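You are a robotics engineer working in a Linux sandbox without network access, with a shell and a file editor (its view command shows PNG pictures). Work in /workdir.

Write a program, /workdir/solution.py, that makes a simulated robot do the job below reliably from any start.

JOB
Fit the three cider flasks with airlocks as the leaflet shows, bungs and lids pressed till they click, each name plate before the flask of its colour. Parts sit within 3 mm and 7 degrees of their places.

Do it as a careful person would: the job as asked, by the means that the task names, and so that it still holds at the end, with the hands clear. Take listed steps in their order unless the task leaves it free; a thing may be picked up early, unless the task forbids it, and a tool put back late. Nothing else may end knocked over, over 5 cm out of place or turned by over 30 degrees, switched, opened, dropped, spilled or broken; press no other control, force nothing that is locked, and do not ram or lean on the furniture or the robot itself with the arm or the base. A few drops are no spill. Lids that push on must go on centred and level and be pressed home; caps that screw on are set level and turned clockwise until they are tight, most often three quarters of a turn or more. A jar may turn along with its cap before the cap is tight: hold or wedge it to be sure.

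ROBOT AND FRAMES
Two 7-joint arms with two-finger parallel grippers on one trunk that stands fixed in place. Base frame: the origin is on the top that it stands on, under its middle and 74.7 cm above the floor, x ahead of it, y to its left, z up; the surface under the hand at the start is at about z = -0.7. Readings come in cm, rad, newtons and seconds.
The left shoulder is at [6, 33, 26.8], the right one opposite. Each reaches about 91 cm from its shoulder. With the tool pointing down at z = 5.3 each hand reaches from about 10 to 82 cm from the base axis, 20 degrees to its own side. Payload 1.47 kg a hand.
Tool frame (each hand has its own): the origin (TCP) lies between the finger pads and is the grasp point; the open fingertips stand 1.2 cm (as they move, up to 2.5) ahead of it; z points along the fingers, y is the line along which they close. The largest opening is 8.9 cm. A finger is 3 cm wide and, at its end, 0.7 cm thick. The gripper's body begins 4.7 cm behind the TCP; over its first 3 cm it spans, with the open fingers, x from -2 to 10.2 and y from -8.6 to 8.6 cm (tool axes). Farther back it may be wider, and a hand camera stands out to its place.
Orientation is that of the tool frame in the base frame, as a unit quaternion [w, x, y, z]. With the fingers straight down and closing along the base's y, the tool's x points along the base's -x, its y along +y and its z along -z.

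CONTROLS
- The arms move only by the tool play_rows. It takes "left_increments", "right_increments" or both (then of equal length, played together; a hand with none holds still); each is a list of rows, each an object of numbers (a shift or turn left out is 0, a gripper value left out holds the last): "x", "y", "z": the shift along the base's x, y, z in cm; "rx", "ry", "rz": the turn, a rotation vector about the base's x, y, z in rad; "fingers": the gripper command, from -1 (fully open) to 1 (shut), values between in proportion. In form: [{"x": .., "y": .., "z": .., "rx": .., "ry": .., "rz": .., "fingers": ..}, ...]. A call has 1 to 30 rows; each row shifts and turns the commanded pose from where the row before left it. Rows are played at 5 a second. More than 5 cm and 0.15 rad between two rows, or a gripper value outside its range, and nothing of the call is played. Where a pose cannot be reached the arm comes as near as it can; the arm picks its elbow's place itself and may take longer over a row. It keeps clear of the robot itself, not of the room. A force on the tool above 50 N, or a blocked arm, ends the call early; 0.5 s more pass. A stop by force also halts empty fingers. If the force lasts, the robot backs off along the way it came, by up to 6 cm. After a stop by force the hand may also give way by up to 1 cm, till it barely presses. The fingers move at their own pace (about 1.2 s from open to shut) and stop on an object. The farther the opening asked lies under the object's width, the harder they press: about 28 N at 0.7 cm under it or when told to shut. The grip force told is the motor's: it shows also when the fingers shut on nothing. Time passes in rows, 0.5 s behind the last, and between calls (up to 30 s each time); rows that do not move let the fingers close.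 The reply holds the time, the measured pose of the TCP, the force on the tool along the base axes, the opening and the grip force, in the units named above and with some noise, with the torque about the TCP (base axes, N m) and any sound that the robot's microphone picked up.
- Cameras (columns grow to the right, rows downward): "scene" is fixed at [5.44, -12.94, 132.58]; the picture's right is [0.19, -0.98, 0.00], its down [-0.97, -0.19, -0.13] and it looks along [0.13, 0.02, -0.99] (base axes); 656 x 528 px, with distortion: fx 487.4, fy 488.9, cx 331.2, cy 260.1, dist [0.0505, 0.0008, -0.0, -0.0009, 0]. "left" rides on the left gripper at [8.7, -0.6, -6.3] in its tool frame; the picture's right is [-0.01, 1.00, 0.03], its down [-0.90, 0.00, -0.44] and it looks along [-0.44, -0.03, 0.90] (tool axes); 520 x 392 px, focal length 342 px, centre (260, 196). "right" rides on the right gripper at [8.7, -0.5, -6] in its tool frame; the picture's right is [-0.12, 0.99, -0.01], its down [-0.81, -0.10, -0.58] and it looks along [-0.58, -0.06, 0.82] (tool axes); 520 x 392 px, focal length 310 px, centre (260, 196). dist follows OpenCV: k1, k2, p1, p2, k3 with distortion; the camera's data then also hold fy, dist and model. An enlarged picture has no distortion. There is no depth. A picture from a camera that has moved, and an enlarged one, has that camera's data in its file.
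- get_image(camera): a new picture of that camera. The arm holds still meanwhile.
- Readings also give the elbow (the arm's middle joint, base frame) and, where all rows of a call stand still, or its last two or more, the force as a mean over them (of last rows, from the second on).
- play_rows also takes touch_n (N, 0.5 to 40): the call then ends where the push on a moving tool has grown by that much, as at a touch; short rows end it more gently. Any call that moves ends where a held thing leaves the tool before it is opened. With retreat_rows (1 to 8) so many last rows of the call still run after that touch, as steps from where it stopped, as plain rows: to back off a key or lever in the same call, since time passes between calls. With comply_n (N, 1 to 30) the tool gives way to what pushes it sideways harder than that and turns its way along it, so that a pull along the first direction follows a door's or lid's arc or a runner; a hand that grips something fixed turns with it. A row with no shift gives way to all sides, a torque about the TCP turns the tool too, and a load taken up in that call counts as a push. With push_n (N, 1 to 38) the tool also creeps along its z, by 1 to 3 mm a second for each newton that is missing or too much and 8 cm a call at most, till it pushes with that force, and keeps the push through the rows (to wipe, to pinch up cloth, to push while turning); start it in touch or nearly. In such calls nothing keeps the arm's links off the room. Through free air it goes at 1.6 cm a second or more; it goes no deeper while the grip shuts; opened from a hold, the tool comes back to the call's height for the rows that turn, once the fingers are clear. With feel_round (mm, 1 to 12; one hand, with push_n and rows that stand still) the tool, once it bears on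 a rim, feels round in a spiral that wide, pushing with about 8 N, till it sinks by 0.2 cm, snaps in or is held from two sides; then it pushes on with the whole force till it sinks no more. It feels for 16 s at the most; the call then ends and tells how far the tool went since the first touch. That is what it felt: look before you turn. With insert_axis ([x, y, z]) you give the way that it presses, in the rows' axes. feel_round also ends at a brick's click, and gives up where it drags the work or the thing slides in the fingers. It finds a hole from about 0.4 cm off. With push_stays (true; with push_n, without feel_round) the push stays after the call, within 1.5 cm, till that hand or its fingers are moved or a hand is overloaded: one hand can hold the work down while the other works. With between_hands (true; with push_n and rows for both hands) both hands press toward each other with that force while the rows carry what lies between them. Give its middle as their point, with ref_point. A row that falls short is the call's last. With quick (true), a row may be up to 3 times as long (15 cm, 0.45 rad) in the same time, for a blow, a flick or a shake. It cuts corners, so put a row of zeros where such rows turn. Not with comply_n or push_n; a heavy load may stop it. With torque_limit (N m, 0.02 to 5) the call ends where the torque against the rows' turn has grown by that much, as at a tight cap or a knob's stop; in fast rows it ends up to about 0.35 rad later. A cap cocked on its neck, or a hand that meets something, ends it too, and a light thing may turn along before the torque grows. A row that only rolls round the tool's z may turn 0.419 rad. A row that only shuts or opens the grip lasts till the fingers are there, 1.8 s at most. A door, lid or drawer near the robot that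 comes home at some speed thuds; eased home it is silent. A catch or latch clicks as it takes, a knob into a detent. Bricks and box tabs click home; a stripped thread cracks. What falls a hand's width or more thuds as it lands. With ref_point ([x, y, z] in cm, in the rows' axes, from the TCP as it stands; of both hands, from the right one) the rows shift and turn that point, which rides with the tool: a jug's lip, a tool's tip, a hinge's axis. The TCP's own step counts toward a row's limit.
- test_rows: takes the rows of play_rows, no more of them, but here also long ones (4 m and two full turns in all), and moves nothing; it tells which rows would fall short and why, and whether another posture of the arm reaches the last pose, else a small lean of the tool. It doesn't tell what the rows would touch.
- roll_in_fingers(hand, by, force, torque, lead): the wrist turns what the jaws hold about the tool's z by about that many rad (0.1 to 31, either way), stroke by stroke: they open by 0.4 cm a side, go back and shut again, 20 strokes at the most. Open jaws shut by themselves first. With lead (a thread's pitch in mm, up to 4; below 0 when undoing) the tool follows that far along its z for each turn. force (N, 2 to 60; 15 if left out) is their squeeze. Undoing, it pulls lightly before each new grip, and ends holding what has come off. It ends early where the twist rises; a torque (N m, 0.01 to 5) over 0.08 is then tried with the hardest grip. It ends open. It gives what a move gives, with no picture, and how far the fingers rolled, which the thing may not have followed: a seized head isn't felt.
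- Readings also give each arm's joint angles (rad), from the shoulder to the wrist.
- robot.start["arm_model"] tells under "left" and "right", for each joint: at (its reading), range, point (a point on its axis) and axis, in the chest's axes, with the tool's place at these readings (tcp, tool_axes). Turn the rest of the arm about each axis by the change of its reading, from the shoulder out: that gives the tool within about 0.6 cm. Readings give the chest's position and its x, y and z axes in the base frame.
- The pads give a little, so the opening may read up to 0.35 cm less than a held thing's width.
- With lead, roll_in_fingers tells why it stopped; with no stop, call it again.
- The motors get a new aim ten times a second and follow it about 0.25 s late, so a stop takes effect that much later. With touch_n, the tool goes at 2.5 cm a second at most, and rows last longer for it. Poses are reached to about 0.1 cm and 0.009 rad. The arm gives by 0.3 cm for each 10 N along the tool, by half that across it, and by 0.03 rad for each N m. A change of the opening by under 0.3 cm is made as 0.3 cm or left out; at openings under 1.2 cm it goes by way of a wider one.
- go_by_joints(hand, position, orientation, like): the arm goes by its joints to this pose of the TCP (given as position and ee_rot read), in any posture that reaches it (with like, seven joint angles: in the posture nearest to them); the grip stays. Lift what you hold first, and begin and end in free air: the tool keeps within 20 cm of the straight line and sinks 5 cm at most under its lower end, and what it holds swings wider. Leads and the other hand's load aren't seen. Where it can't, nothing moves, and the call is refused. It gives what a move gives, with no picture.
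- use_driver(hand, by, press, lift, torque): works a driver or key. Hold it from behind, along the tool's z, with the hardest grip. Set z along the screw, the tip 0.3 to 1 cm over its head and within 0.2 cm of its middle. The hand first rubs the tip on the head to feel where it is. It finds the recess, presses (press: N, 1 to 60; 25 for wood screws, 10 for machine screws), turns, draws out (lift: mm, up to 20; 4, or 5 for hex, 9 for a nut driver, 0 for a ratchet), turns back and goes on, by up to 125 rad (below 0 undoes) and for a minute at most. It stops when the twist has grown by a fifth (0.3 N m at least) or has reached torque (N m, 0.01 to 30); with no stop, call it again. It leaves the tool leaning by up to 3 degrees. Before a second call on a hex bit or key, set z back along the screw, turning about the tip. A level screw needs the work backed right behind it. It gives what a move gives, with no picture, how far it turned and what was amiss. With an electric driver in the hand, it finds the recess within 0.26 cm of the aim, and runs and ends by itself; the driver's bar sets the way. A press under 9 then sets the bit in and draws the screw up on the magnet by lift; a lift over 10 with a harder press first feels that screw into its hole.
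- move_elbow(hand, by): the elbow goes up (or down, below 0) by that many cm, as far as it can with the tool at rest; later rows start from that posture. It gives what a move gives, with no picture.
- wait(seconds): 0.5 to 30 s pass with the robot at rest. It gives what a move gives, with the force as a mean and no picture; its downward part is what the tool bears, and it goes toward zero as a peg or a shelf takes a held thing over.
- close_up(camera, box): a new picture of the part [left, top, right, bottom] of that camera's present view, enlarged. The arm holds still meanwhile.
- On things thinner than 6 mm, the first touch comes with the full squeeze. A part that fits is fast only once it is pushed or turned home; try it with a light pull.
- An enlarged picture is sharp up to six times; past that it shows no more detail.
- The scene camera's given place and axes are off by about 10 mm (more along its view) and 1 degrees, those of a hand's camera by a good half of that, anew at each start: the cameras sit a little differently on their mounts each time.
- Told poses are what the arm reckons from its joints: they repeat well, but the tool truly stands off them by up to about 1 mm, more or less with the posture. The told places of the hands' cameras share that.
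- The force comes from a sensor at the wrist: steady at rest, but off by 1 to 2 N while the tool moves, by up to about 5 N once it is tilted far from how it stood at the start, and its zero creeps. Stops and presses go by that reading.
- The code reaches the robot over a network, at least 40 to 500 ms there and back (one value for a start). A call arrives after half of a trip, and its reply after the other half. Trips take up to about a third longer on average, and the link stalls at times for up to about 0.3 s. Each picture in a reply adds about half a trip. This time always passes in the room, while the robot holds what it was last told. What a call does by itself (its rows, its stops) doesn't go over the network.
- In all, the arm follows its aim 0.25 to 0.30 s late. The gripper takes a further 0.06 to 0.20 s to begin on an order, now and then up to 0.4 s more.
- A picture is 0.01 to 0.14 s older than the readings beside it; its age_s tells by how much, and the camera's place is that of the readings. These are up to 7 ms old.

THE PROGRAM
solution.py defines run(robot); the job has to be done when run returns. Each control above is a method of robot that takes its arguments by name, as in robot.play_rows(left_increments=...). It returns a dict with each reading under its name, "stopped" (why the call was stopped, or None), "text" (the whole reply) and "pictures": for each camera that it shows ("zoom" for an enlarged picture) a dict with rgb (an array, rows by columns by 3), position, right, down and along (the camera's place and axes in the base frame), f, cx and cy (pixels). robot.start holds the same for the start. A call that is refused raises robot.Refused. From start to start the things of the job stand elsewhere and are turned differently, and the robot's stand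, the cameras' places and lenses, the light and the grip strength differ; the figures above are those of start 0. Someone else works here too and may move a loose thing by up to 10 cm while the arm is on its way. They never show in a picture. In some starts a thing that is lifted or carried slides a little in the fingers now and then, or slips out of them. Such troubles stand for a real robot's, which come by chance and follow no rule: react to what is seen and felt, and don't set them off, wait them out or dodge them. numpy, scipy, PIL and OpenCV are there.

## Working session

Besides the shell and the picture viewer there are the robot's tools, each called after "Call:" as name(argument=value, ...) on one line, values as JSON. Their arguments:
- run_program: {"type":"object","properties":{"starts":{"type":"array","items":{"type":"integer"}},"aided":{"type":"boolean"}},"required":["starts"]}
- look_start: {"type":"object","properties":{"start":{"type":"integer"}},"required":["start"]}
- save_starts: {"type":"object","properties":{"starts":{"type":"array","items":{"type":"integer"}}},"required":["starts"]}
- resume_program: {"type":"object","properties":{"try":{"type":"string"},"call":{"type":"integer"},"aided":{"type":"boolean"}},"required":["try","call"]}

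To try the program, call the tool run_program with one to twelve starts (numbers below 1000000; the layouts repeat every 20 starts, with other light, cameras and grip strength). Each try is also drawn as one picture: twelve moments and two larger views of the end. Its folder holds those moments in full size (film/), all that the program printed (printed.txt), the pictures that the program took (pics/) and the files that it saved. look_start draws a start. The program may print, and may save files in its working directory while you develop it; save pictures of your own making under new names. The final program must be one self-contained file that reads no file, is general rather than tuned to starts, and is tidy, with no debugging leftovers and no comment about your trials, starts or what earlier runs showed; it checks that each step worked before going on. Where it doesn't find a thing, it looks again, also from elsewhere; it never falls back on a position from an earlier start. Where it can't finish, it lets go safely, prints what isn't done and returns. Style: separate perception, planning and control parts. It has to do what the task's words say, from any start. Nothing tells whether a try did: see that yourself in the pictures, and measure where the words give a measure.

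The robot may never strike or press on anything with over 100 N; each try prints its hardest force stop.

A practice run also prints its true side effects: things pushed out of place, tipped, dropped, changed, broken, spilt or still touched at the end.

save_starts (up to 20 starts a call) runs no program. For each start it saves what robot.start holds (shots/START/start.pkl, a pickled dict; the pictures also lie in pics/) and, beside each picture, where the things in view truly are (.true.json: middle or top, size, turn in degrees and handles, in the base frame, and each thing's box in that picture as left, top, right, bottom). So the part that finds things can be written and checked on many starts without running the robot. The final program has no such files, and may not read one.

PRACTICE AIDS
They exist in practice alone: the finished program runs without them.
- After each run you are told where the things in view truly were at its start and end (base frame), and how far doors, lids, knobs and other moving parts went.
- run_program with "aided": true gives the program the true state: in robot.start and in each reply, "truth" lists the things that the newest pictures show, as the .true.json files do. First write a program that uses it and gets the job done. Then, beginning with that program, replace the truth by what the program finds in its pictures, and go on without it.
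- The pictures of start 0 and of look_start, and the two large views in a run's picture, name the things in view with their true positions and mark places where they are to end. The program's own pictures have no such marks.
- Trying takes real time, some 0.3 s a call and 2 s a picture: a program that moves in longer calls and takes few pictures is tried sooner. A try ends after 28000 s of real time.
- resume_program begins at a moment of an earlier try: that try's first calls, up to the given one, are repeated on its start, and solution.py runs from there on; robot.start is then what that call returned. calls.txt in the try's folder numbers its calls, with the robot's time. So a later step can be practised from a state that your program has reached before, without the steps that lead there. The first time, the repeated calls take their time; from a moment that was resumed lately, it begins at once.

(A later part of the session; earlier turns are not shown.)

```bash
cd /workdir; cat src/30_planning.py
```

```text
# ======================================================================================
# Planning: free space and the ways through it
# ======================================================================================

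CRUISE_LEVEL = 31.0  # over the table; nothing on it is taller, and all long moves stay above it
CRUISE_SLACK = 0.3  # how far from their limits the joints stay in long moves
WORK_SLACK = 0.12
LOOK_BACK = 9.5  # how far the hand stands off to see past its fingers
HAND_MARGIN = 0.25
LINK_MARGIN = 1.5
SELF_MARGIN = 2.5  # the robot stops an arm that comes nearer to itself
FAR = 5.0  # clearances are not told apart beyond this


def gaps(spheres, others):
    """The least distance between two sets of spheres, for each of many pairs of sets."""
    here, there = spheres[..., :3], others[..., :3]
    squares = (length(here) ** 2)[..., None] + (length(there) ** 2)[..., None, :]
    apart = np.sqrt(np.maximum(squares - 2 * here @ np.swapaxes(there, -1, -2), 0))
    return (apart - spheres[..., 3:] - others[..., None, :, 3]).min(axis=(-1, -2))


def lookout(arm, heading, pitch):
    """A high, compact posture, turned inward by heading, its camera tipped outward by pitch."""
    shoulder, elbow = -0.1, 1.0
    wrist = np.pi - shoulder - elbow - np.radians(pitch) + np.arcsin(arm.mount[0, 2])
    return np.array([np.radians(heading), shoulder, 0, elbow, 0, wrist, 0])


@dataclass(eq=False)
class Visit:
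    """A way down from cruise level: by a pose to look from, and one straight above the goal."""

    arm: Arm
    entry_posture: np.ndarray
    entry: np.ndarray
    look: np.ndarray
    above: np.ndarray
    goal: np.ndarray
    cost: float

    def moved(self, motion):
        return replace(self, look=motion @ self.look, above=motion @ self.above, goal=motion @ self.goal)


class Space:
    """The room that one arm has, with its fingers at one or more openings and perhaps a load."""

    def __init__(self, world, arm, other_arm, openings, load=None, ignore=()):
        self.arm, self.table, self.things = arm, world.table, world.things(but=ignore)
        self.hand = np.vstack([hand_spheres(opening, arm.mount) for opening in np.atleast_1d(openings)])
        self.load = np.pad(load.corners, ((0, 0), (0, 1))) if load else np.empty((0, 4))
        self.load = self.load[::1 + len(self.load) // 30]
        self.robot = np.vstack([MAST - (0, 0, 0, SELF_MARGIN - LINK_MARGIN), other_arm])
        self.things += [Thing(ARM_GUARD, thing.pose) for thing in self.things if thing.shape is ARM_FOOT]

    def from_things(self, spheres):
        centres, radii = spheres[..., :3].reshape(-1, 3), spheres[..., 3].ravel()
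        clear = np.full(len(centres), FAR)
        for thing in self.things:
            near = np.flatnonzero(length(centres - thing.middle) < thing.radius + radii + FAR)
            if len(near):
                clear[near] = np.minimum(clear[near], thing.distance(centres[near]) - radii[near])
        return clear.reshape(spheres.shape[:-1]).min(axis=-1, initial=FAR)

    def height(self, spheres):
        return (spheres[..., 2] - spheres[..., 3]).min(axis=-1) - self.table

    def hand_room(self, tools):
        """The clearance that the hand has to spare at each tool pose."""
        hand = carried_spheres(tools, self.hand)
        return np.minimum(self.from_things(hand) - HAND_MARGIN, FAR * self.height(hand))

    def laden_hand(self, tools):
        return carried_spheres(tools, np.vstack([self.hand, self.load]))

    def laden_room(self, tools):
        return self.from_things(self.laden_hand(tools)) - HAND_MARGIN

    def arm_room(self, postures):
        """The clearance that the links have to spare, and the whole arm from the robot itself."""
        links, hand = self.arm.link_spheres(postures), self.laden_hand(self.arm.tool_at(postures))
        joints = np.concatenate([[joint] * len(row) for joint, row in LINKS])
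        moving = links[:, joints > 0]
        own = np.min([gaps(hand, links[:, joints < 5]), gaps(links[:, joints > 3], links[:, joints < 2]),
                      gaps(hand, self.robot), gaps(moving, self.robot)], axis=0)
        return np.minimum(own - SELF_MARGIN, np.minimum(self.from_things(moving), self.height(moving)) - LINK_MARGIN)

    def cruise_room(self, postures):
        """As arm_room, for a hand and forearm that also have to stay above the cruise level."""
        forearm = self.arm.link_spheres(postures)[:, -11:]
        outer = np.concatenate([self.laden_hand(self.arm.tool_at(postures)), forearm], axis=1)
        return np.min([self.arm_room(postures) - 1.0, self.from_things(outer) - LINK_MARGIN,
                       self.height(outer) - CRUISE_LEVEL], axis=0)

    def effort(self, postures, start):
        """How awkward each posture is, and how far from a start."""
        travel = np.abs(postures - start) @ (0.25, 0.15, 0.25, 0.1, 0.2, 0.1, 0.08)
        twist = 0.3 * np.abs(postures[:, [2, 4]]).sum(axis=1) + 3 * ramp(postures[:, 1], -0.7, -1.4)
        strain = ramp(self.arm.slack(postures), 0.7, 0.0) + 2 * ramp(postures[:, 3], 1.0, 0.4)
        return travel + twist + strain + sum(4 * ramp(length(postures - bad), 0.9, 0.3) for bad in self.arm.shunned)

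    def stand_offs(self, tools, distance):
        """For each tool pose, one farther back along the fingers, swerving if need be, and the room on the way."""
        backs, room = tools.copy(), np.full(len(tools), -FAR)
        for swerve in (0, 0.3 * Y, -0.3 * Y, 0.4 * X, -0.4 * X):
            tight = np.flatnonzero(room < 0.5)
            if len(tight):
                ends = tools[tight] @ shifted(distance * (swerve - Z))
                gained = self.laden_room(np.linspace(tools[tight], ends, 6)[1:]).min(axis=0)
                better = gained > room[tight] + 0.1
                backs[tight[better]], room[tight[better]] = ends[better], gained[better]
        return backs, room

    def visit(self, tools, lift, start):
        """The easiest visit to any of some tool poses, or None."""
        tools = tools[self.hand_room(tools) > 0]
        if not len(tools):
            return None
        aboves = shifted(lift * Z) @ tools
        looks, room = self.stand_offs(aboves, LOOK_BACK - lift)
        room = np.minimum(room, self.hand_room(np.linspace(tools, aboves, 3)).min(axis=0))
        free = np.flatnonzero(room > 0)
        postures, index = self.arm.solve(tools[free], swivels=16)
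        index = free[index]
        costs = self.effort(postures, start) + ramp(room, 1.0, 0.0)[index]
        order = np.argsort(costs)[:150]
        order = order[(self.arm.slack(postures[order]) > WORK_SLACK) & (self.arm_room(postures[order]) > 0)]
        for _ in range(min(len(order), 6)):
            best, which = order[0], index[order[0]]
            way_out = self.way_out(postures[best], tools[which], aboves[which], looks[which])
            if way_out:
                entry, posture = way_out
                cost = (costs[best] + self.effort(posture[None], start)[0]) / 2
                return Visit(self.arm, posture, entry, looks[which], aboves[which], tools[which], cost)
            order = order[length(postures[order] - postures[best]) > 0.5]
            if not len(order):
                break
        return None

    def followed(self, posture, poses):
        """The posture at the end of a row of tool poses, if the arm has room all along it."""
        postures = self.arm.follow(posture, poses)
        if postures is None or self.arm.slack(postures).min() < WORK_SLACK or self.arm_room(postures).min() < 0:
            return None
        return postures[-1] if np.abs(np.diff([posture, *postures], axis=0)).max() < 0.4 else None

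    def way_out(self, posture, goal, above, look):
        """A tool pose at cruise level that straight moves lead to from a goal, and the posture there."""
        posture = self.followed(posture, straight_line(goal, above, 3.0) + straight_line(above, look, 3.0))
        if posture is None:
            return None
        outward = unit((look[:3, 3] - self.arm.shoulder) * (1, 1, 0))
        rise = max(CRUISE_LEVEL + 1.0 - self.height(self.laden_hand(look)), 0.0)
        for out, aside in ((0, 0), (-10, 0), (12, 0), (-20, 0), (22, 0), (8, 20), (8, -20), (-8, 28), (-8, -28)):
            entry = shifted(out * outward + aside * np.cross(Z, outward) + rise * Z) @ look
            poses = np.array(straight_line(look, entry, 3.0))
            if self.laden_room(poses).min() > HAND_MARGIN:
                end = self.followed(posture, poses)
                if end is not None and self.cruises(end[None])[0]:
                    return entry, end
        return None

    def at_ease(self, postures):
        """Whether each posture keeps well away from the joints' limits and from a stretched elbow."""
        return (self.arm.slack(postures) > CRUISE_SLACK) & (postures[..., 1] > -1.1) & (postures[..., 3] > 0.75)

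    def cruises(self, postures):
        """Whether each posture is fit to begin or end a long move."""
        return self.at_ease(postures) & (self.cruise_room(postures) > 0)

    def viewpoints(self, target, direction, distance, upward=np.zeros(3)):
        """Postures at cruise level, best first, from which the camera sees a target.

        They are near the wanted direction and distance, with the picture's top towards upward.
        """
        dome = [np.cos(lean) * Z + np.sin(lean) * level_direction(full_circle(10)) for lean in (0.2, 0.5, 0.8)]
        rays = np.vstack([unit(direction + 1e-3), *dome])
        eyes = target + distance * np.vstack([rays, 1.25 * rays])
        blocked = np.any([thing.hides(target, eyes) & (thing.distance(target[None]) > 1) for thing in self.things], 0)
        x, y, z = unit(target - eyes).T
        aimed = shifted(eyes) @ turned(Z, np.arctan2(y, x)) @ turned(Y, np.arccos(z))
        cameras = (aimed[:, None] @ turned(Z, full_circle(12))).reshape(-1, 4, 4)
        tools = cameras @ inverse(self.arm.mount)
        astray = 5 * length(rays - rays[0])
        costs = np.repeat(np.concatenate([astray, astray + 0.6]) + 3 * blocked, 12)
        costs += cameras[:, :3, 1] @ upward + 2 * ramp(tools[:, 2, 2], -0.7, 0.0)
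        costs += 10 * (self.height(self.laden_hand(tools)) < CRUISE_LEVEL)
        postures, index = self.arm.solve(tools, swivels=8)
        postures = postures[np.argsort(costs[index] + self.effort(postures, self.arm.posture))[:400]]
        postures = postures[self.cruises(postures)]
        eyes = (self.arm.tool_at(postures) @ self.arm.mount)[:, :3, 3]
        sights = np.insert(np.linspace(eyes, target, 12, axis=1)[:, 3:], 3, 4.0, axis=2)
        hidden = np.minimum(gaps(sights, self.arm.link_spheres(postures)), gaps(sights, self.robot)) < 0
        return postures[np.argsort(hidden, kind="stable")]

    def detours(self, start, goal, count=500):
        """Postures at cruise level by way of which a joint motion might go, the nearest first."""
        chance, tucked = np.random.default_rng(0), lookout(self.arm, 0, -15)
        tucked[[0, 6]] = (start + goal)[[0, 6]] / 2
        vias = chance.dirichlet((1, 1, 0.5), count) @ [start, goal, tucked]
        vias += np.linspace(0, 1.2, count)[:, None] * chance.normal(size=(count, 7))
        vias = vias[self.cruises(vias)]
        return vias[np.argsort(length(vias - start) ** 2 + length(vias - goal) ** 2)]

    def routes(self, start, goal, trail=()):
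        """Rows of postures from start to goal with free joint motions between them, the most direct first.

        The last ones begin by going back along the arm's trail; an empty hand can pass where it has come.
        """
        def is_free(here, there, leeway=0.0):
            sweep = np.linspace(here, there, 2 + int(np.abs(there - here).max() / 0.08))
            return self.cruise_room(sweep).min() >= needed - leeway

        needed = min(0.0, self.cruise_room(np.array([start, goal])).min() - 0.2)
        if is_free(start, goal):
            yield self.stops(start, goal)
        firsts, lasts = [], []
        for via in self.detours(start, goal):
            chains = []
            if is_free(start, via):
                firsts.append(via)
                chains = [[via, last] for last in lasts]
            if is_free(via, goal):
                lasts.append(via)
                chains = [[via] if first is via else [first, via] for first in firsts]
            for chain in sorted(chains, key=lambda chain: length(chain[-1] - chain[0]))[:4]:
                if is_free(chain[0], chain[-1]):
                    yield [stop for leg in itertools.pairwise([start, *chain, goal]) for stop in self.stops(*leg)]
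                    break
        for count, earlier in enumerate(trail):
            if is_free(start, earlier, FAR * (earlier is trail[-1] and not len(self.load))):
                yield from (self.stops(start, earlier) + route for route in self.routes(earlier, goal, trail[:count]))
                break

    def is_roundabout(self, start, goal):
        """Whether the way from one posture to another is much longer than the straight one, if there is any."""
        route = next(self.routes(start, goal), None)
        return not route or length(np.diff([start, *route], axis=0)).sum() > length(goal - start) + 1.0

    def stops(self, start, goal):
        """Cuts a joint motion into pieces in which the tool stays near the straight line."""
        shares = np.linspace(0, 1, 9)
        for count in range(1, 8):
            stops = np.linspace(start, goal, count + 1)
            track = self.arm.tool_at(np.linspace(stops[:-1], stops[1:], len(shares)))[..., :3, 3]
            chord = track[0] + shares[:, None, None] * (track[-1] - track[0])
            sag = np.minimum(track[0], track[-1])[:, 2] - track[..., 2]
            if length(track - chord).max() < 14 and sag.max() < 3:
                break
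        return list(stops[1:])


def parking(world, arm):
    """The lookout that is turned as far outward as the wall allows."""
    postures = np.array([lookout(arm, heading, -15) for heading in range(50, -81, -10)])
    room = Space(world, arm, MAST, FULL_OPENING).cruise_room(postures)
    best = np.argmax(np.minimum(room, 0))
    return postures[best + np.cumprod(room[best + 1:] > 0).sum()]


def working_space(world, arms, arm, openings, **details):
    """The room that an arm has while the other one is parked."""
    other = arms[arm is arms[0]]
    return Space(world, arm, other.spheres(other.parking), openings, **details)


# ======================================================================================
# Planning: grasps and transfers
# ======================================================================================

PICK_PLAY = 1.3  # how much wider than a part the fingers open to come down on it
PLACE_PLAY = 0.7  # and to leave it
LOWEST_GRIP = 0.3  # how near to the table they come


@dataclass(eq=False)
class Grasp:
    """A tool pose in the frame of a part, and the part's width there."""

    pose: np.ndarray
    width: float
    cost: float


@dataclass(eq=False)
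class Transfer:
    """How one arm takes a part to its seat or, if there is none, to another place on the bench."""

    part: Thing
    grasp: Grasp
    pick: Visit
    place: Visit
    seat: Thing = None

    @property
    def cost(self):
        return self.grasp.cost + self.pick.cost + self.place.cost


def fingertip_place(grip, scale, lean, reach):
    """Where in a part's xz plane the fingertips come, so that no corner of them is more than reach past its axis."""
    x, z = PAD_WIDTH * (2 * lean / np.pi - 0.5) - grip.aside, grip.low * scale
    if reach < FAR:
        x = min(x, reach - PAD_WIDTH * np.cos(lean))
        z = max(z + min(x, 0) * np.tan(lean), LOWEST_GRIP)
    return np.array([x, 0, z]) + PAD_WIDTH / 2 * np.array([np.cos(lean), 0, np.sin(lean)])


def grasps(part):
    """Ways to hold a part, the tool leaning about the line along which it closes; the easiest come first.

    They come from the part's top, unless it stands on that.
    """
    kind, found = part.shape, []
    frame, grips, reaches, widest = np.eye(4), kind.grips, [FAR], kind.solids[0].corners
    if not is_upright(part):
        grips = [grip for grip in grips if grip.width > 0.95 * np.ptp(widest[:, 0])]
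        reaches = [widest[:, 1].max() * part.scale - LOWEST_GRIP]
    if part.pose[2, 2] < -0.5:
        frame = shifted(kind.height * part.scale * Z) @ turned(X, np.pi)
        grips = [Grip(grips[0].width, kind.height - widest[:, 2].max() + LOWEST_GRIP, np.pi / 2)]
    elif 0.6 < reaches[0] < FAR:
        reaches.append(0.6)
    tilts = np.radians(np.linspace(-90, 90, 13 if kind.is_round else 25))
    for grip, tilt, reach in itertools.product(grips, tilts, reaches):
        lean, width = abs(tilt), grip.width * part.scale
        tip = fingertip_place(grip, part.scale, lean, reach) * (np.sign(tilt), 1, 1)
        pose = turned(Z, grip.spin) @ shifted(tip) @ turned(Y, np.pi - tilt) @ shifted(-fingertip(width) * Z)
        low_camera = max(tilt, 0) * (6 if width < EDGE_ON_WIDTH else 1.5)
        cost = 0.5 * lean + 1.2 * lean ** 2 + low_camera + grip.cost + (reach < reaches[0])
        found.append(Grasp(frame @ pose, width, cost))
    return sorted(found, key=lambda grasp: grasp.cost)


def closings(part):
    """A part's widths, each with the frames about its widest solid whose y runs across it there, more or less level."""
    kind = part.shape
    frame = part.pose @ shifted(part.scale * kind.solids[0].frame[:3, 3])
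    ends = part.pose @ shifted(part.scale * kind.middle) @ turned(X, [-np.pi / 2, np.pi / 2])
    spins = [full_circle(24)] if kind.is_round else [full_circle(2), full_circle(2) + np.pi / 2]
    for frames in [frame @ turned(Z, spin) for spin in spins] + [ends]:
        width = np.ptp(part.corners @ frames[0, :3, 1])
        frames = frames[np.abs(frames[:, 2, 1]) < 0.45]
        if len(frames) and width + PICK_PLAY < FULL_OPENING:
            yield width, frames


def pinches(part, bite):
    """A part's widths, each with many tool poses in which the pads reach over it by at least some bite."""
    solid, floor = part.shape.solids[0], part.corners[:, 2].min() + LOWEST_GRIP
    core = np.mgrid[-1:1:5j, -1:1:5j, -1:1:5j].reshape(3, -1).T * solid.half * (Z if solid.is_round else 1)
    core = np.unique(part.to_world(carried(solid.frame, core)), axis=0)
    offsets = [(x, 0, z) for x in (0, -0.6, 0.6, -1.2, 1.2, -2.6, 2.6) for z in (1.0, 0.4, -0.6, -1.5)]
    for width, frames in closings(part):
        tips = (frames[:, None, None] @ turned(Y, full_circle(24))[:, None] @ shifted(offsets)).reshape(-1, 4, 4)
        tips = tips[tips[:, 2, 2] < -0.2]
        lowest = tips[:, 2, 3] - np.abs(tips[:, 2, :2]) @ (PAD_WIDTH / 2, (width + PICK_PLAY) / 2 + 0.7)
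        tips = tips @ shifted(np.outer(np.maximum(floor - lowest, 0) / tips[:, 2, 2], Z))
        x, _, z = carried(inverse(tips), core).T
        tips = tips[np.minimum(PAD_WIDTH / 2 - np.abs(x), -z).max(axis=0) > bite]
        yield width, np.random.default_rng(0).permutation(tips)[:800] @ shifted(-fingertip(width) * Z)


def spun(part):
    """The poses that all put a part in the same place; in one of them its y is level."""
    if not part.shape.is_round:
        return part.pose @ turned(Z, full_circle(2))
    return part.pose @ turned(Z, np.arctan2(part.pose[2, 1], part.pose[2, 0]) + full_circle(24))


def nearest_spin(part, other):
    """Of the poses that put a part in the same place, the one nearest to the pose of another."""
    relative = inverse(part.pose) @ other.pose
    spin = np.arctan2(relative[1, 0] - relative[0, 1], relative[0, 0] + relative[1, 1])
    return part.pose @ turned(Z, spin if part.shape.is_round else np.pi * np.round(spin / np.pi))


def free_spots(world, arms):
    """Roomy places on the bench within easy reach, the best first."""
    spots = world.bench_grid(4.0).reshape(-1, 3)
    room = np.min([thing.distance(spots) for thing in world.things()] + [length(spots) - 10], axis=0)
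    reaches = np.array([length((spots - arm.shoulder)[:, :2]) for arm in arms])
    awkward = ramp(reaches, 60, 85) + ramp(reaches, 35, 15)
    costs = awkward.mean(axis=0) + 2 * awkward.min(axis=0)
    costs += 3 * ramp(room, 14, 4) + length(spots - world.rack.middle) / 60
    for _ in range(8):
        best = spots[np.argmin(costs + 100 * (room < 6))]
        costs[length(spots - best) < 12] = np.inf
        yield best


def bench_visits(world, arms, opening, height):
    """Visits that bring upright fingers to a height over free places on the bench."""
    upright = turned(Z, full_circle(12)) @ turned(Y, np.pi)
    for spot in free_spots(world, arms):
        tools = shifted(spot + (height + fingertip(opening)) * Z) @ upright
        for arm in sorted(arms, key=lambda arm: length(arm.shoulder - world.rack.middle)):
            if visit := working_space(world, arms, arm, opening).visit(tools, 1.0, arm.posture):
                yield visit


class Planner:
    """Plans how one part is moved."""

    def __init__(self, world, arms, part):
        self.world, self.arms, self.part = world, arms, part
        self.holds = [(arm, grasp) for grasp in grasps(part) for arm in arms]
        self.pick_here = cache(lambda arm, grasp: self.pick(arm, grasp, spun(part)))

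    def visit(self, arm, grasp, poses, play, lift, start):
        load, openings = replace(self.part, pose=inverse(grasp.pose)), (grasp.width, grasp.width + play)
        space = working_space(self.world, self.arms, arm, openings, load=load, ignore=[self.part])
        return space.visit(poses @ grasp.pose, lift, start)

    def pick(self, arm, grasp, poses):
        on_table = self.part.corners[:, 2].min() < self.world.table + 1 and self.part.shape.is_round
        return self.visit(arm, grasp, poses, PICK_PLAY, 0.8 + (0 if on_table else self.part.shape.depth), arm.posture)

    def place(self, arm, grasp, poses, start):
        return self.visit(arm, grasp, poses, PLACE_PLAY, self.part.shape.depth + 1.3, start)

    def transfer(self, poses):
        """The easiest way to take the part to any of some poses in one grasp, or None."""
        best = None
        for arm, grasp in self.holds:
            if best and grasp.cost + 1.0 > best.cost:
                break
            pick = self.pick_here(arm, grasp)
            place = pick and self.place(arm, grasp, poses, pick.entry_posture)
            if place and (not best or grasp.cost + pick.cost + place.cost < best.cost):
                best = Transfer(self.part, grasp, pick, place)
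        return best

    def to_seat(self, seat):
        transfer = self.transfer(shifted(seat.shape.let_go * Z) @ spun(seat))
        return transfer and replace(transfer, seat=seat)

    def seating_grasps(self, seat):
        """The easiest few arms and grasps with which the part could be put into a seat."""
        poses = shifted(seat.shape.let_go * Z) @ spun(seat)
        able = ((arm, grasp) for grasp in grasps(seat) for arm in self.arms
                if self.place(arm, grasp, poses, arm.posture))
        return list(itertools.islice(able, 3))

    def to_bench(self, attitude, onward):
        """A transfer that rests the part on the bench so that one of some arms and grasps can take it on, or None."""
        if not any(self.pick_here(arm, grasp) for arm, grasp in self.holds):
            return None
        rested = resting(self.part.shape, self.part.scale, attitude, 0.0)
        for spot in free_spots(self.world.without(self.part), self.arms):
            poses = shifted(spot) @ turned(Z, full_circle(12)) @ rested.pose
            handy = [spun(replace(rested, pose=pose))[::2] for pose in poses
                     if any(self.pick(arm, grasp, pose[None]) for arm, grasp in onward)]
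            if handy and (transfer := self.transfer(np.vstack(handy))):
                return transfer
        return None

    def towards(self, seat):
        """The first transfer on the part's way to a seat: it is stood up or, failing that, laid on its side."""
        kind, onward = seat.shape, self.seating_grasps(seat)
        lying = resting(kind, seat.scale, turned(Y if kind.is_round else -X, np.radians(kind.tilts[0])), 0.0)
        righting = [grasp for grasp in grasps(lying) if 0.4 < -grasp.pose[2, 2] < 0.8]
        return onward and (self.to_bench(np.eye(4), onward)
                           or self.to_bench(lying.pose, list(itertools.product(self.arms, righting))))

    def into_the_open(self):
        """A transfer that takes the part out of a tight place by whatever can be got hold of, or None."""
        part = self.part
        rested = resting(part.shape, part.scale, part.pose, 0.0)
        for bite, arm in itertools.product((0.9, 0.3), self.arms):
            for width, tools in pinches(part, bite):
                space = working_space(self.world, self.arms, arm, (width, width + PICK_PLAY), ignore=[part])
                pick = space.visit(tools, 0.8, arm.posture)
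                for spot in free_spots(self.world.without(part), self.arms) if pick else ():
                    grasp = Grasp(inverse(part.pose) @ pick.goal, width, 0.0)
                    poses = shifted(spot) @ turned(Z, full_circle(12)) @ rested.pose
                    if place := self.place(arm, grasp, poses, pick.entry_posture):
                        return Transfer(part, grasp, pick, place)
        return None


def next_transfer(world, arms, seat):
    """What to move next so as to fill a seat: a part for it, straight or by way of the bench, or a part in its way."""
    def plans():
        yield from (Planner(world, arms, part).to_seat(seat) for part in parts)
        yield from (Planner(world, arms, part).towards(seat) for part in parts)
        for part, other in itertools.product(parts, world.parts(*AIRLOCK)):
            if other is not part and length(other.middle - [part.middle, seat.middle]).min() < 15:
                unhindered = Planner(world.without(other), arms, part)
                if unhindered.to_seat(seat) or unhindered.towards(seat):
                    yield Planner(world, arms, other).to_bench(np.eye(4), [(arm, grasps(other)[0]) for arm in arms])
        for planner in (Planner(world, arms, part) for part in parts):
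            yield planner.seating_grasps(seat) and planner.into_the_open()

    parts = sorted(world.parts(seat.shape), key=lambda part: world.rack.to_local(part.middle)[0])
    parts = [part for part in parts if length(part.middle - seat.middle) < 4] or parts
    return next(filter(None, plans()), None)
```

```bash
cd /workdir; sed -n 1,300p src/40_control.py
```

```text
# ======================================================================================
# Control: the arms and their cameras
# ======================================================================================

TOUCH = 4.0  # the least force that is told from the sensor's noise
LEAST_STIFFNESS = 10.0  # of an outstretched arm, in N for each cm


class Setback(Exception):
    """A step did not work out; what comes next depends on what is then seen."""


class Refusal(Setback):
    """The robot has not begun a move."""


class Driver:
    """Moves one arm at a time, and keeps the other one out of its way."""

    def __init__(self, robot, world):
        self.robot, self.world = robot, world
        self.arms = [Arm(side, robot.start) for side in ("left", "right")]
        self.clicks = 0

    def other(self, arm):
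        return self.arms[arm is self.arms[0]]

    def space(self, arm, opening, **details):
        return working_space(self.world, self.arms, arm, opening, **details)

    def call(self, control, **arguments):
        """Runs a control that moves, and takes in its readings."""
        try:
            reply = getattr(self.robot, control)(**arguments)
        except self.robot.Refused as refusal:
            raise Refusal(f"{control} was refused: {refusal}") from refusal
        self.clicks += any(sound in str(reply.get("heard")) for sound in ("snap", "click"))
        for arm in self.arms:
            arm.read(reply)
        for arm in self.arms:
            if arm.load and not arm.is_gripping:  # the grip also slackens for a moment when a part slides
                arm.read(self.robot.wait(seconds=1.0))
            if arm.load and not arm.is_gripping:
                lost, arm.load = replace(arm.load, pose=arm.tool @ arm.load.pose), None
                self.world.lose(lost)
                raise Setback(f"the {lost.shape.name} has left the fingers")
        return reply

    def look(self, arm):
        picture = self.robot.get_image(camera=arm.side)["pictures"][arm.side]
        other = self.other(arm)
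        return View(picture, arm, np.vstack([MAST, arm.link_spheres(arm.posture), other.spheres(other.posture)]))

    def play(self, arm, rows, **options):
        for first in range(0, len(rows), 30):
            reply = self.call("play_rows", **{f"{arm.side}_increments": rows[first:first + 30]}, **options)
            if reply["stopped"]:
                break
        return reply

    def set_fingers(self, arm, opening):
        self.play(arm, [{"fingers": float(np.clip(1 - 2 * opening / FULL_OPENING, -1, 1))}] * 2)

    def move(self, arm, goal, stride=3.0, **options):
        """Takes the tool straight to a pose. Returns whether nothing stopped it."""
        poses = [arm.tool, *straight_line(arm.tool, goal, stride)]
        steps = [np.concatenate(difference(*pair)).tolist() for pair in itertools.pairwise(poses)]
        rows = [dict(zip(("x", "y", "z", "rx", "ry", "rz"), step)) for step in steps]
        return not self.play(arm, rows, **options)["stopped"]

    def ease(self, arm, goal):
        """The same slowly, and no farther than to a touch."""
        return self.move(arm, goal, 0.4, touch_n=TOUCH)

    def centre(self, arm, goal):
        """Nudges the tool about a pose until the held part stands right on its place, and stays there.

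        The joints take their aims in steps, so that each move ends a little off, and each in another way.
        """
        nudges, was_there = np.zeros((24, 3)), False
        for count in range(len(nudges)):
            error = carried(goal, arm.load.middle) - carried(arm.tool, arm.load.middle)
            is_there = length(error[:2]) < 0.025 + 0.0025 * count and abs(error[2]) < 0.1
            is_held_up = length(nudges.sum(axis=0)) > 0.35
            if (is_there and was_there) or is_held_up:
                break
            was_there = is_there
            nudges[count] = 0.0 if is_there else 0.5 * error + 0.04 * (-1) ** (count // 2) * Z
            self.play(arm, [dict(zip("xyz", nudges[count].tolist()))])

    def arrive(self, arm, goal, gently=False, play=0.25):
        """Takes the tool through free air to a pose, and makes sure that it gets there."""
        for _ in range(3):
            unhindered = self.move(arm, goal, 0.5, touch_n=TOUCH) if gently else self.move(arm, goal)
            shift, turn = difference(arm.tool, goal)
            if length(shift) < play and length(turn) < 0.12 * play:
                return
            if not unhindered:
                break
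        raise Setback(f"the {arm.side} hand is held up {length(shift):.1f} cm from its aim")

    def reach(self, arm, goal, gently=False):
        """The same on the way down to a part or a place, noting the way back."""
        arm.way_back.append(arm.tool)
        self.arrive(arm, goal, gently)

    def back_out(self, arm, keep=0):
        """Retraces the way by which the hand has come down, but for its first so many legs."""
        for goal in arm.way_back[keep:][::-1]:
            self.arrive(arm, goal, play=0.8)
            arm.way_back.pop()

    def sink(self, arm, goal, force):
        """Goes straight down past the level of a pose until a force is met. Returns how far above it the tool ends.

        If the force is not met, what the arm has not followed of the move is taken back.
        """
        aim = at_level(arm.tool, goal[2, 3] - 0.4 - force / LEAST_STIFFNESS)
        if self.move(arm, aim, 0.25, touch_n=force):
            self.play(arm, [{"z": (arm.tool[2, 3] - aim[2, 3]).item() / 3}] * 3)
        return arm.tool[2, 3] - goal[2, 3]

    def swing(self, arm, posture):
        arm.trail.append(arm.posture)
        tool = arm.tool_at(posture)
        x, y, z, w = Rotation.from_matrix(tool[:3, :3]).as_quat().tolist()
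        reply = self.call("go_by_joints", hand=arm.side, position=tool[:3, 3].tolist(),
                          orientation=[w, x, y, z], like=posture.tolist())
        if reply["stopped"]:
            raise Setback(reply["stopped"])

    def travel(self, arm, posture):
        """Takes an arm to a posture by its joints, at cruise level."""
        self.back_out(arm)
        other = self.other(arm)
        space = Space(self.world, arm, other.spheres(other.posture), arm.opening, arm.load)
        for choice in range(3):
            for route in itertools.islice(space.routes(arm.posture, posture, arm.trail), choice, choice + 1):
                with suppress(Refusal):
                    for stop in route:
                        self.swing(arm, stop)
                    return
        arm.shunned.append(posture)
        raise Setback(f"the {arm.side} arm has no free way")

    def park(self, arm):
        if arm.way_back or np.abs(arm.posture - arm.parking).max() > 0.3:
            self.travel(arm, arm.parking)

    def withdraw(self):
        for arm in self.arms:
            with suppress(Setback):
                self.park(arm)

    def bring(self, arm, posture):
        self.park(self.other(arm))
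        self.travel(arm, posture)

    def enter(self, visit):
        self.bring(visit.arm, visit.entry_posture)
        self.reach(visit.arm, visit.look)


# ======================================================================================
# Control: looking round
# ======================================================================================

# Whence the rack is looked at: the bearing in its frame, the angle from the vertical, and the picture's top.
RACK_SIGHTS = np.radians([(0, 35, 90), (90, 40, 90), (180, 35, 90), (-90, 15, 0)])
MOST_LOOKS = 16  # in one search


class Scout:
    """Takes the pictures from which the world is known."""

    def __init__(self, driver):
        self.driver, self.world, self.arms = driver, driver.world, driver.arms
        self.losses_searched = 0

    def viewpoints(self, arms, *view):
        """Arms and postures for a view. Those come last that take the arm a long way round from its parking."""
        remote = []
        for arm in arms:
            space = self.driver.space(arm, arm.opening)
            for posture in space.viewpoints(*view)[:9:8]:
                if space.is_roundabout(arm.parking, posture):
                    remote.append((arm, posture))
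                else:
                    yield arm, posture
        yield from remote

    def look_at(self, target, direction, distance, upward=np.zeros(3), arms=None):
        """A list with a view of a target by the handiest arm; it is empty if no arm can take one."""
        arms = arms or sorted(self.arms, key=lambda arm: abs(length((target - arm.shoulder)[:2]) - 35))
        for arm, posture in self.viewpoints(arms, target, direction, distance, upward):
            with suppress(Setback):
                self.driver.bring(arm, posture)
                return [self.driver.look(arm)]
        return []

    def locate_rack(self):
        """Looks out from high up until the rack is found. Returns the views."""
        headings, views = {arm: min(arm.heading, 25) for arm in self.arms}, []
        for turn, pitch in ((0, -12), (35, -12), (0, -30), (0, 10), (70, -12)):
            for arm in sorted(self.arms, key=lambda arm: -arm.tool[2, 3]):
                with suppress(Setback):
                    self.driver.bring(arm, lookout(arm, headings[arm] + turn, pitch))
                    arm.parking = arm.parking if turn else arm.posture
                    views.append(self.driver.look(arm))
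            self.world.rack = views and find_rack(views, self.arms, self.world.fixtures)
            if self.world.rack:
                return views
        raise Setback("the rack is not to be seen")

    def study_rack(self, views, swerve):
        """Adds views from all round the rack, and calibrates the cameras on it."""
        rack = self.world.rack
        for arm in sorted(self.arms, key=lambda arm: -length(arm.shoulder - rack.middle)):
            for bearing, slant, top in RACK_SIGHTS:
                direction = np.cos(slant) * Z + np.sin(slant) * level_direction(bearing + swerve)
                direction, upward = np.array([direction, level_direction(top)]) @ rack.pose[:3, :3].T
                views += self.look_at(rack.middle, direction, 46, upward, [arm])
        self.world.rack = calibrate(rack, views, self.world.screens())

    def feel_bench(self, views):
        """Finds the height of the bench by touch, and makes the cameras agree with it."""
        driver, world, opening, height = self.driver, self.world, 2.0, 1.2
        for visit in itertools.islice(bench_visits(world, self.arms, opening, height), 3):
            with suppress(Setback):
                driver.set_fingers(visit.arm, opening)
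                driver.enter(visit)
                driver.reach(visit.arm, visit.goal, gently=True)
                error = driver.sink(visit.arm, shifted(-height * Z) @ visit.goal, 1.5 * TOUCH)
                driver.back_out(visit.arm)
                if abs(error) < 0.7:
                    for thing in [world.rack, *world.loose]:
                        thing.pose = shifted(error * Z) @ thing.pose
                    world.rack = calibrate(world.rack, views, world.screens(), rise=0.0)
                    for part in world.parts(*KINDS):
                        part.scale = world.rack.scale
                    return

    def survey(self):
        """Finds the rack and all that lies about. Returns the kind of name plate for each flask."""
        world = self.world
        world.fixtures = [Thing(ARM_FOOT, shifted(arm.shoulder * (1, 1, 0))) for arm in self.arms]
        world.fixtures.append(Thing(MAST_FOOT, np.eye(4)))
        views = self.locate_rack()
        world.fixtures.append(Thing(WALL, world.rack.pose))
        for arm in self.arms:
            arm.parking = parking(world, arm)
        for swerve in (0.0, 0.6, -0.6):
            self.study_rack(views, swerve)
            if plates := match_plates(views, world):
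                self.search(list(views), FURNITURE)
                self.feel_bench(views)
                return plates
        raise Setback("the colours of the flasks can't be told apart")

    def search(self, views, furniture=()):
        """Looks over the bench until all parts, and any furniture asked for, are found or no place is left.

        It begins with two looks at each place where something has lately gone missing.
        """
        def looks_at(place, radius=6):
            return sum(length(place - spot) < radius for spot in tried)

        world, tried = self.world, []
        losses, self.losses_searched = world.losses[self.losses_searched:], len(world.losses)
        for count in range(MOST_LOOKS + 1):
            targets = [loss for loss in losses if looks_at(loss, 12) < 2]
            if not targets or count == MOST_LOOKS:
                doubtful = take_stock(world, views) if views else []
                world.admit([thing for thing in doubtful if thing.shape in KINDS and looks_at(thing.middle) > 2])
                wants_parts = any(map(world.missing, KINDS))
                unsure = [thing.middle for thing in doubtful
                          if world.missing(thing.shape) and looks_at(thing.middle) <= 2 * (thing.shape in KINDS)]
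                unseen = least_seen(views, world, 2.5 if wants_parts else 1.0, tried, losses)
                targets = unsure + unseen if count % 3 < 2 else unseen + unsure
                if count == MOST_LOOKS or not (targets and any(map(world.missing, [*KINDS, *furniture]))):
                    break
            tried.append(targets[0])
            away = unit((targets[0] - world.rack.middle) * (1, 1, 0))
            views += self.look_at(targets[0], Z + 0.2 * away + 0.3 * level_direction(2.4 * count), 46)
        world.admit(doubtful)
        self.driver.withdraw()


# ======================================================================================
# Control: moving the parts
# ======================================================================================

SEATING_PLAY = 0.35  # how far above its place a part may seem to stop and still be in it
SEEN_PLAY = 0.5  # and how far from it it may seem to the camera
CENTRE_PLAYS = (0.18, 0.25)  # the same for a part that nothing centres: at first, and once it has been set anew
SEEN_TILT = 0.12
HELD_PRESS = 28.0  # with more than this, a part slides in the fingers
BEFORE_SLOT = 0.8  # how far in front of its slot a plate is stood to be gripped anew
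```

```bash
cd /workdir; sed -n 301,600p src/40_control.py
```

```text
class Fitter:
    """Carries out one transfer."""

    def __init__(self, driver, transfer):
        self.driver, self.world, self.transfer = driver, driver.world, transfer
        self.arm, self.kind, self.width = transfer.pick.arm, transfer.part.shape, transfer.grasp.width
        self.origin = transfer.pick

    def part_at(self, visit):
        """The part as it stands when the hand is at the goal of a visit."""
        return replace(self.transfer.part, pose=visit.goal @ inverse(self.transfer.grasp.pose))

    def has_room(self, visit, play):
        space = self.driver.space(self.arm, (self.width, self.width + play), ignore=[self.transfer.part])
        return space.hand_room(np.array([visit.above, visit.goal])).min() > -HAND_MARGIN

    def look_at_part(self, expected):
        """Returns the part's pose as it is seen now, provided that it is near the expected one."""
        part = self.transfer.part
        follow_up(self.world, self.driver.look(self.arm), part)
        seen = replace(part, pose=nearest_spin(part, expected))
        is_gone = part not in self.world.loose or length(seen.corners - expected.corners).max() > 1.2
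        if is_gone or seen.pose[:3, 2] @ expected.pose[:3, 2] < 0.97:
            raise Setback(f"the {self.kind.name} does not lie as it was seen")
        return seen.pose

    def take(self):
        """Comes down on the part, with a last look just before the fingers pass it, and grips it."""
        driver, arm, part = self.driver, self.arm, self.transfer.part
        driver.back_out(arm)
        driver.set_fingers(arm, self.width + PICK_PLAY)
        driver.enter(self.origin)
        planned = self.part_at(self.origin)
        pose = self.look_at_part(planned)
        self.origin = self.origin.moved(pose @ inverse(planned.pose))
        if not self.has_room(self.origin, PICK_PLAY):
            raise Setback(f"the fingers have no room beside the {self.kind.name}")
        poses = np.array(straight_line(self.origin.look, self.origin.above, 0.5))
        driver.reach(arm, poses[part.distance(carried(poses, fingertip(arm.opening) * Z)) > 0.8][-1], gently=True)
        if not has_stayed(part, driver.look(arm), self.world):
            self.world.lose(part)
            raise Setback(f"the {self.kind.name} has been moved")
        driver.arrive(arm, self.origin.above, gently=True)
        driver.reach(arm, self.origin.goal, gently=True)
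        self.world.loose.remove(part)
        self.grip(replace(part, pose=pose))

    def grip(self, part):
        """Closes the fingers on a part, which centres it between them."""
        driver, arm = self.driver, self.arm
        driver.set_fingers(arm, self.width - self.kind.squeeze)
        if not (arm.is_gripping and -0.8 < arm.opening - self.width < 0.45):
            self.world.lose(part)
            driver.set_fingers(arm, self.width + PICK_PLAY)
            raise Setback(f"the fingers have not closed on the {self.kind.name}")
        in_hand = inverse(arm.tool) @ part.pose
        arm.load = replace(part, pose=shifted(-replace(part, pose=in_hand).middle * Y) @ in_hand)

    def corrected(self, planned, view, held, at_rack):
        """A visit, corrected by where a view shows the held part and, if it goes there, the rack."""
        self.arm.load = replace(held, pose=inverse(view.tool) @ held.pose)
        offset = rack_offset(view, self.world, held) if at_rack else np.eye(4)
        goal = offset @ self.part_at(planned).pose @ inverse(self.arm.load.pose)
        visit = planned.moved(goal @ inverse(planned.goal))
        visit.above = shifted(planned.above[:3, 3] - planned.goal[:3, 3]) @ goal
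        if at_rack and not self.has_room(visit, PLACE_PLAY):
            raise Setback(f"the {self.kind.name} sits too far askew in the fingers")
        return visit

    def line_up(self, planned, at_rack):
        """Brings the held part over its place, as the camera sees both. Returns the corrected visit."""
        driver, arm = self.driver, self.arm
        driver.reach(arm, planned.above, gently=not at_rack)
        for _ in range(3):
            view = driver.look(arm)
            held = find_held(replace(arm.load, pose=view.tool @ arm.load.pose), view)
            visit = self.corrected(planned, view, held, at_rack)
            shift, turn = difference(arm.tool, visit.above)
            driver.move(arm, visit.above, 1.0)
            if length(shift) < 0.4 and length(turn) < 0.05:
                break
        return visit

    def square_up(self, planned):
        """Stands a plate that is held by its faces on the board and grips it anew. Returns the corrected visit.

        The camera sees it edge-on, and can't tell how it has swung on the way.
        """
        driver, arm, seat = self.driver, self.arm, self.transfer.seat
        stand = planned.moved(shifted(self.kind.depth * seat.scale * Z - BEFORE_SLOT * seat.pose[:3, 1]))
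        driver.reach(arm, stand.above)
        arm.way_back.append(arm.tool)
        driver.sink(arm, stand.goal, TOUCH)
        self.let_go()
        driver.move(arm, stand.goal, 1.0)
        self.grip(self.part_at(stand))
        view = driver.look(arm)
        return self.corrected(planned, view, find_standing(self.part_at(stand), view, self.world), at_rack=True)

    def let_go(self):
        self.arm.load = None
        self.driver.set_fingers(self.arm, max(self.width, self.arm.opening) + PLACE_PLAY)

    def set_down(self, planned):
        """Rests the part on the bench, or in the place from which it was taken."""
        driver, arm = self.driver, self.arm
        driver.enter(planned)
        visit = self.line_up(planned, at_rack=False)
        arm.way_back.append(arm.tool)
        for _ in range(3):
            if driver.sink(arm, visit.goal, TOUCH) < SEATING_PLAY:
                break
        self.let_go()
        self.world.loose.append(self.part_at(planned))

    def lower(self, goal):
        """Lowers the held part, harder if it catches on a rim. Returns how far above its place it stops."""
        driver, arm = self.driver, self.arm
        driver.ease(arm, shifted((self.kind.depth + 0.4) * Z) @ goal)
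        height = driver.sink(arm, goal, TOUCH)
        return height if height < SEATING_PLAY else driver.sink(arm, goal, 2 * TOUCH)

    def insert(self, planned):
        """Puts the held part into its place, feeling round for it if need be. Returns whether it is in."""
        driver, arm, kind = self.driver, self.arm, self.kind
        goal = self.line_up(planned, at_rack=True).goal
        arm.way_back.append(arm.tool)
        if kind.let_go:
            if is_clear := driver.ease(arm, goal):
                driver.centre(arm, goal)
            return is_clear
        height = self.lower(goal)
        if not SEATING_PLAY < height < kind.depth + SEATING_PLAY:
            return height < SEATING_PLAY
        driver.play(arm, [{}] * 10, push_n=min(kind.press + 2, HELD_PRESS), feel_round=5, insert_axis=[0, 0, -1])
        return arm.tool[2, 3] - goal[2, 3] < max(SEATING_PLAY, 0.4 * kind.depth)

    def insert_edge_on(self, planned):
        """The same for a plate that is held by its faces, which is tried at several places over its slot.

        If it stops half way in, it has swung in the fingers.
        """
        driver, arm, seat = self.driver, self.arm, self.transfer.seat
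        visit, depth = self.square_up(planned), self.kind.depth * seat.scale
        for shift in ((0, 0), (0.3, 0), (-0.3, 0), (0, 0.2), (0, -0.2), (0.6, 0), (-0.6, 0)):
            goal = shifted(seat.pose[:3, :2] @ shift) @ visit.goal
            over = shifted((depth + 0.7) * Z) @ goal
            driver.move(arm, at_level(arm.tool, over[2, 3]))
            arm.way_back[-1] = shifted(Z) @ over
            driver.move(arm, over, 0.5)
            height = self.lower(goal)
            if height < depth - 0.25:
                break
        return height < SEATING_PLAY

    def press_home(self):
        """Presses on the part's closed top with the fingertips."""
        driver, arm, part = self.driver, self.arm, self.transfer.seat
        opening, tool = 1.5, arm.tool
        corner = -PAD_WIDTH / 2 * np.clip(tool[2, 0] / 0.2, -1, 1)
        tip = carried(tool, (corner, 0, fingertip(opening)))
        tip[2] = Thing(finger_shape(opening), tool).corners[:, 2].min()
        touching = shifted(part.to_world(self.kind.height * Z) - tip) @ tool
        driver.arrive(arm, at_level(tool, touching[2, 3] + 1.2))
        arm.way_back[2:] = [arm.tool]
        driver.set_fingers(arm, opening)
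        if arm.is_gripping:
            self.let_go()
            raise Setback(f"the {self.kind.name} stands too high to be pressed")
        driver.arrive(arm, shifted(1.2 * Z) @ touching)
        arm.way_back.append(arm.tool)
        driver.sink(arm, touching, self.kind.press)

    def check_seated(self):
        """Looks whether the part is in its seat; if not, it counts as loose or lost again."""
        seat = self.transfer.seat
        self.driver.back_out(self.arm, keep=1)
        found = find_seated(seat, self.driver.look(self.arm), self.world)
        if not found:
            self.world.lose(seat)
            raise Setback(f"the {self.kind.name} is not where it was left")
        is_set_anew = bool(length(self.transfer.part.middle - seat.middle) < 1)
        is_off = length(found.middle - seat.middle) > (SEEN_PLAY if self.kind.press else CENTRE_PLAYS[is_set_anew])
        if self.kind.clicks or is_off or found.pose[2, 2] < np.cos(SEEN_TILT):
            self.world.loose.append(found)
            raise Setback(f"the {self.kind.name} is not home")

    def seat(self):
        """Puts the part into its seat, and makes sure that it is home: by its click if it has one."""
        def has_clicked():
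            return self.kind.clicks and driver.clicks > clicks

        driver, arm, place = self.driver, self.arm, self.transfer.place
        driver.enter(place)
        clicks = driver.clicks
        insert = self.insert_edge_on if self.width < EDGE_ON_WIDTH else self.insert
        for _ in range(3):
            driver.back_out(arm, keep=1)
            if insert(place) or has_clicked():
                break
        else:
            raise Setback(f"the {self.kind.name} does not go into its place")
        if not (self.kind.let_go or has_clicked()):
            driver.sink(arm, arm.tool, min(self.kind.press, HELD_PRESS))
        self.let_go()
        if self.kind.clicks and not has_clicked():
            with suppress(Setback):
                self.press_home()
        if not has_clicked():
            self.check_seated()


# ======================================================================================
# Control: the job
# ======================================================================================

FLASK_ORDER = (1, 0, 2)  # the middle flask is the hardest to get at once the others are fitted
ATTEMPTS = 6


class Job:
    """Works through the leaflet's steps."""

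    def __init__(self, robot):
        self.world = World()
        self.driver = Driver(robot, self.world)
        self.scout = Scout(self.driver)

    def attempt(self, kind, flask):
        """Makes one transfer towards filling a seat. Returns False if there is none to be made."""
        world, driver = self.world, self.driver
        if len(world.losses) > self.scout.losses_searched or not world.parts(kind):
            self.scout.search([])
        transfer = next_transfer(world, driver.arms, world.seat(kind, flask))
        if not transfer:
            for part in world.parts(kind):  # they may have been mistaken, and are looked for anew
                world.lose(part)
            return False
        fitter = Fitter(driver, transfer)
        try:
            fitter.take()
            if transfer.seat:
                fitter.seat()
                world.fitted[kind, flask] = transfer.seat
                fitter.arm.shunned.clear()
            else:
                fitter.set_down(transfer.place)
            driver.back_out(fitter.arm)
        except Setback as setback:
            print(f"Setback: {setback}.")
            fitter.arm.shunned.append(fitter.arm.posture)
            self.recover(fitter)
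        return True

    def recover(self, fitter):
        """Puts back what is still held, and lifts the hand clear."""
        for _ in range(3):
            with suppress(Setback):
                if fitter.arm.load:
                    fitter.set_down(fitter.origin)
                self.driver.back_out(fitter.arm)
                return
        raise Setback(f"the {fitter.arm.side} hand can't be got clear")

    def fill(self, kind, flask):
        for _ in range(ATTEMPTS):
            if (kind, flask) in self.world.fitted or not self.attempt(kind, flask):
                break

    def work(self):
        """Goes round the flasks twice in each step, as a seat may be easier to fill once other parts are gone."""
        plates = self.scout.survey()
        for flask in 2 * FLASK_ORDER:
            self.fill(plates[flask], flask)
        for step, kind in enumerate(AIRLOCK):
            for flask in 2 * FLASK_ORDER:
                if step == 0 or (AIRLOCK[step - 1], flask) in self.world.fitted:
                    self.fill(kind, flask)

    def report(self):
        undone = []
        for flask, where in enumerate(("left", "middle", "right")):
            for name, kinds in [("name plate", PLATES)] + [(kind.name, [kind]) for kind in AIRLOCK]:
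                if not any((kind, flask) in self.world.fitted for kind in kinds):
                    undone.append(f"the {name} of the {where} flask")
        print("Not done: " + ", ".join(undone) + "." if undone else "All three flasks are fitted.")


def run(robot):
    job = Job(robot)
    try:
        job.work()
    except Setback as setback:
        print(f"Giving up: {setback}.")
    job.driver.withdraw()
    job.report()
```

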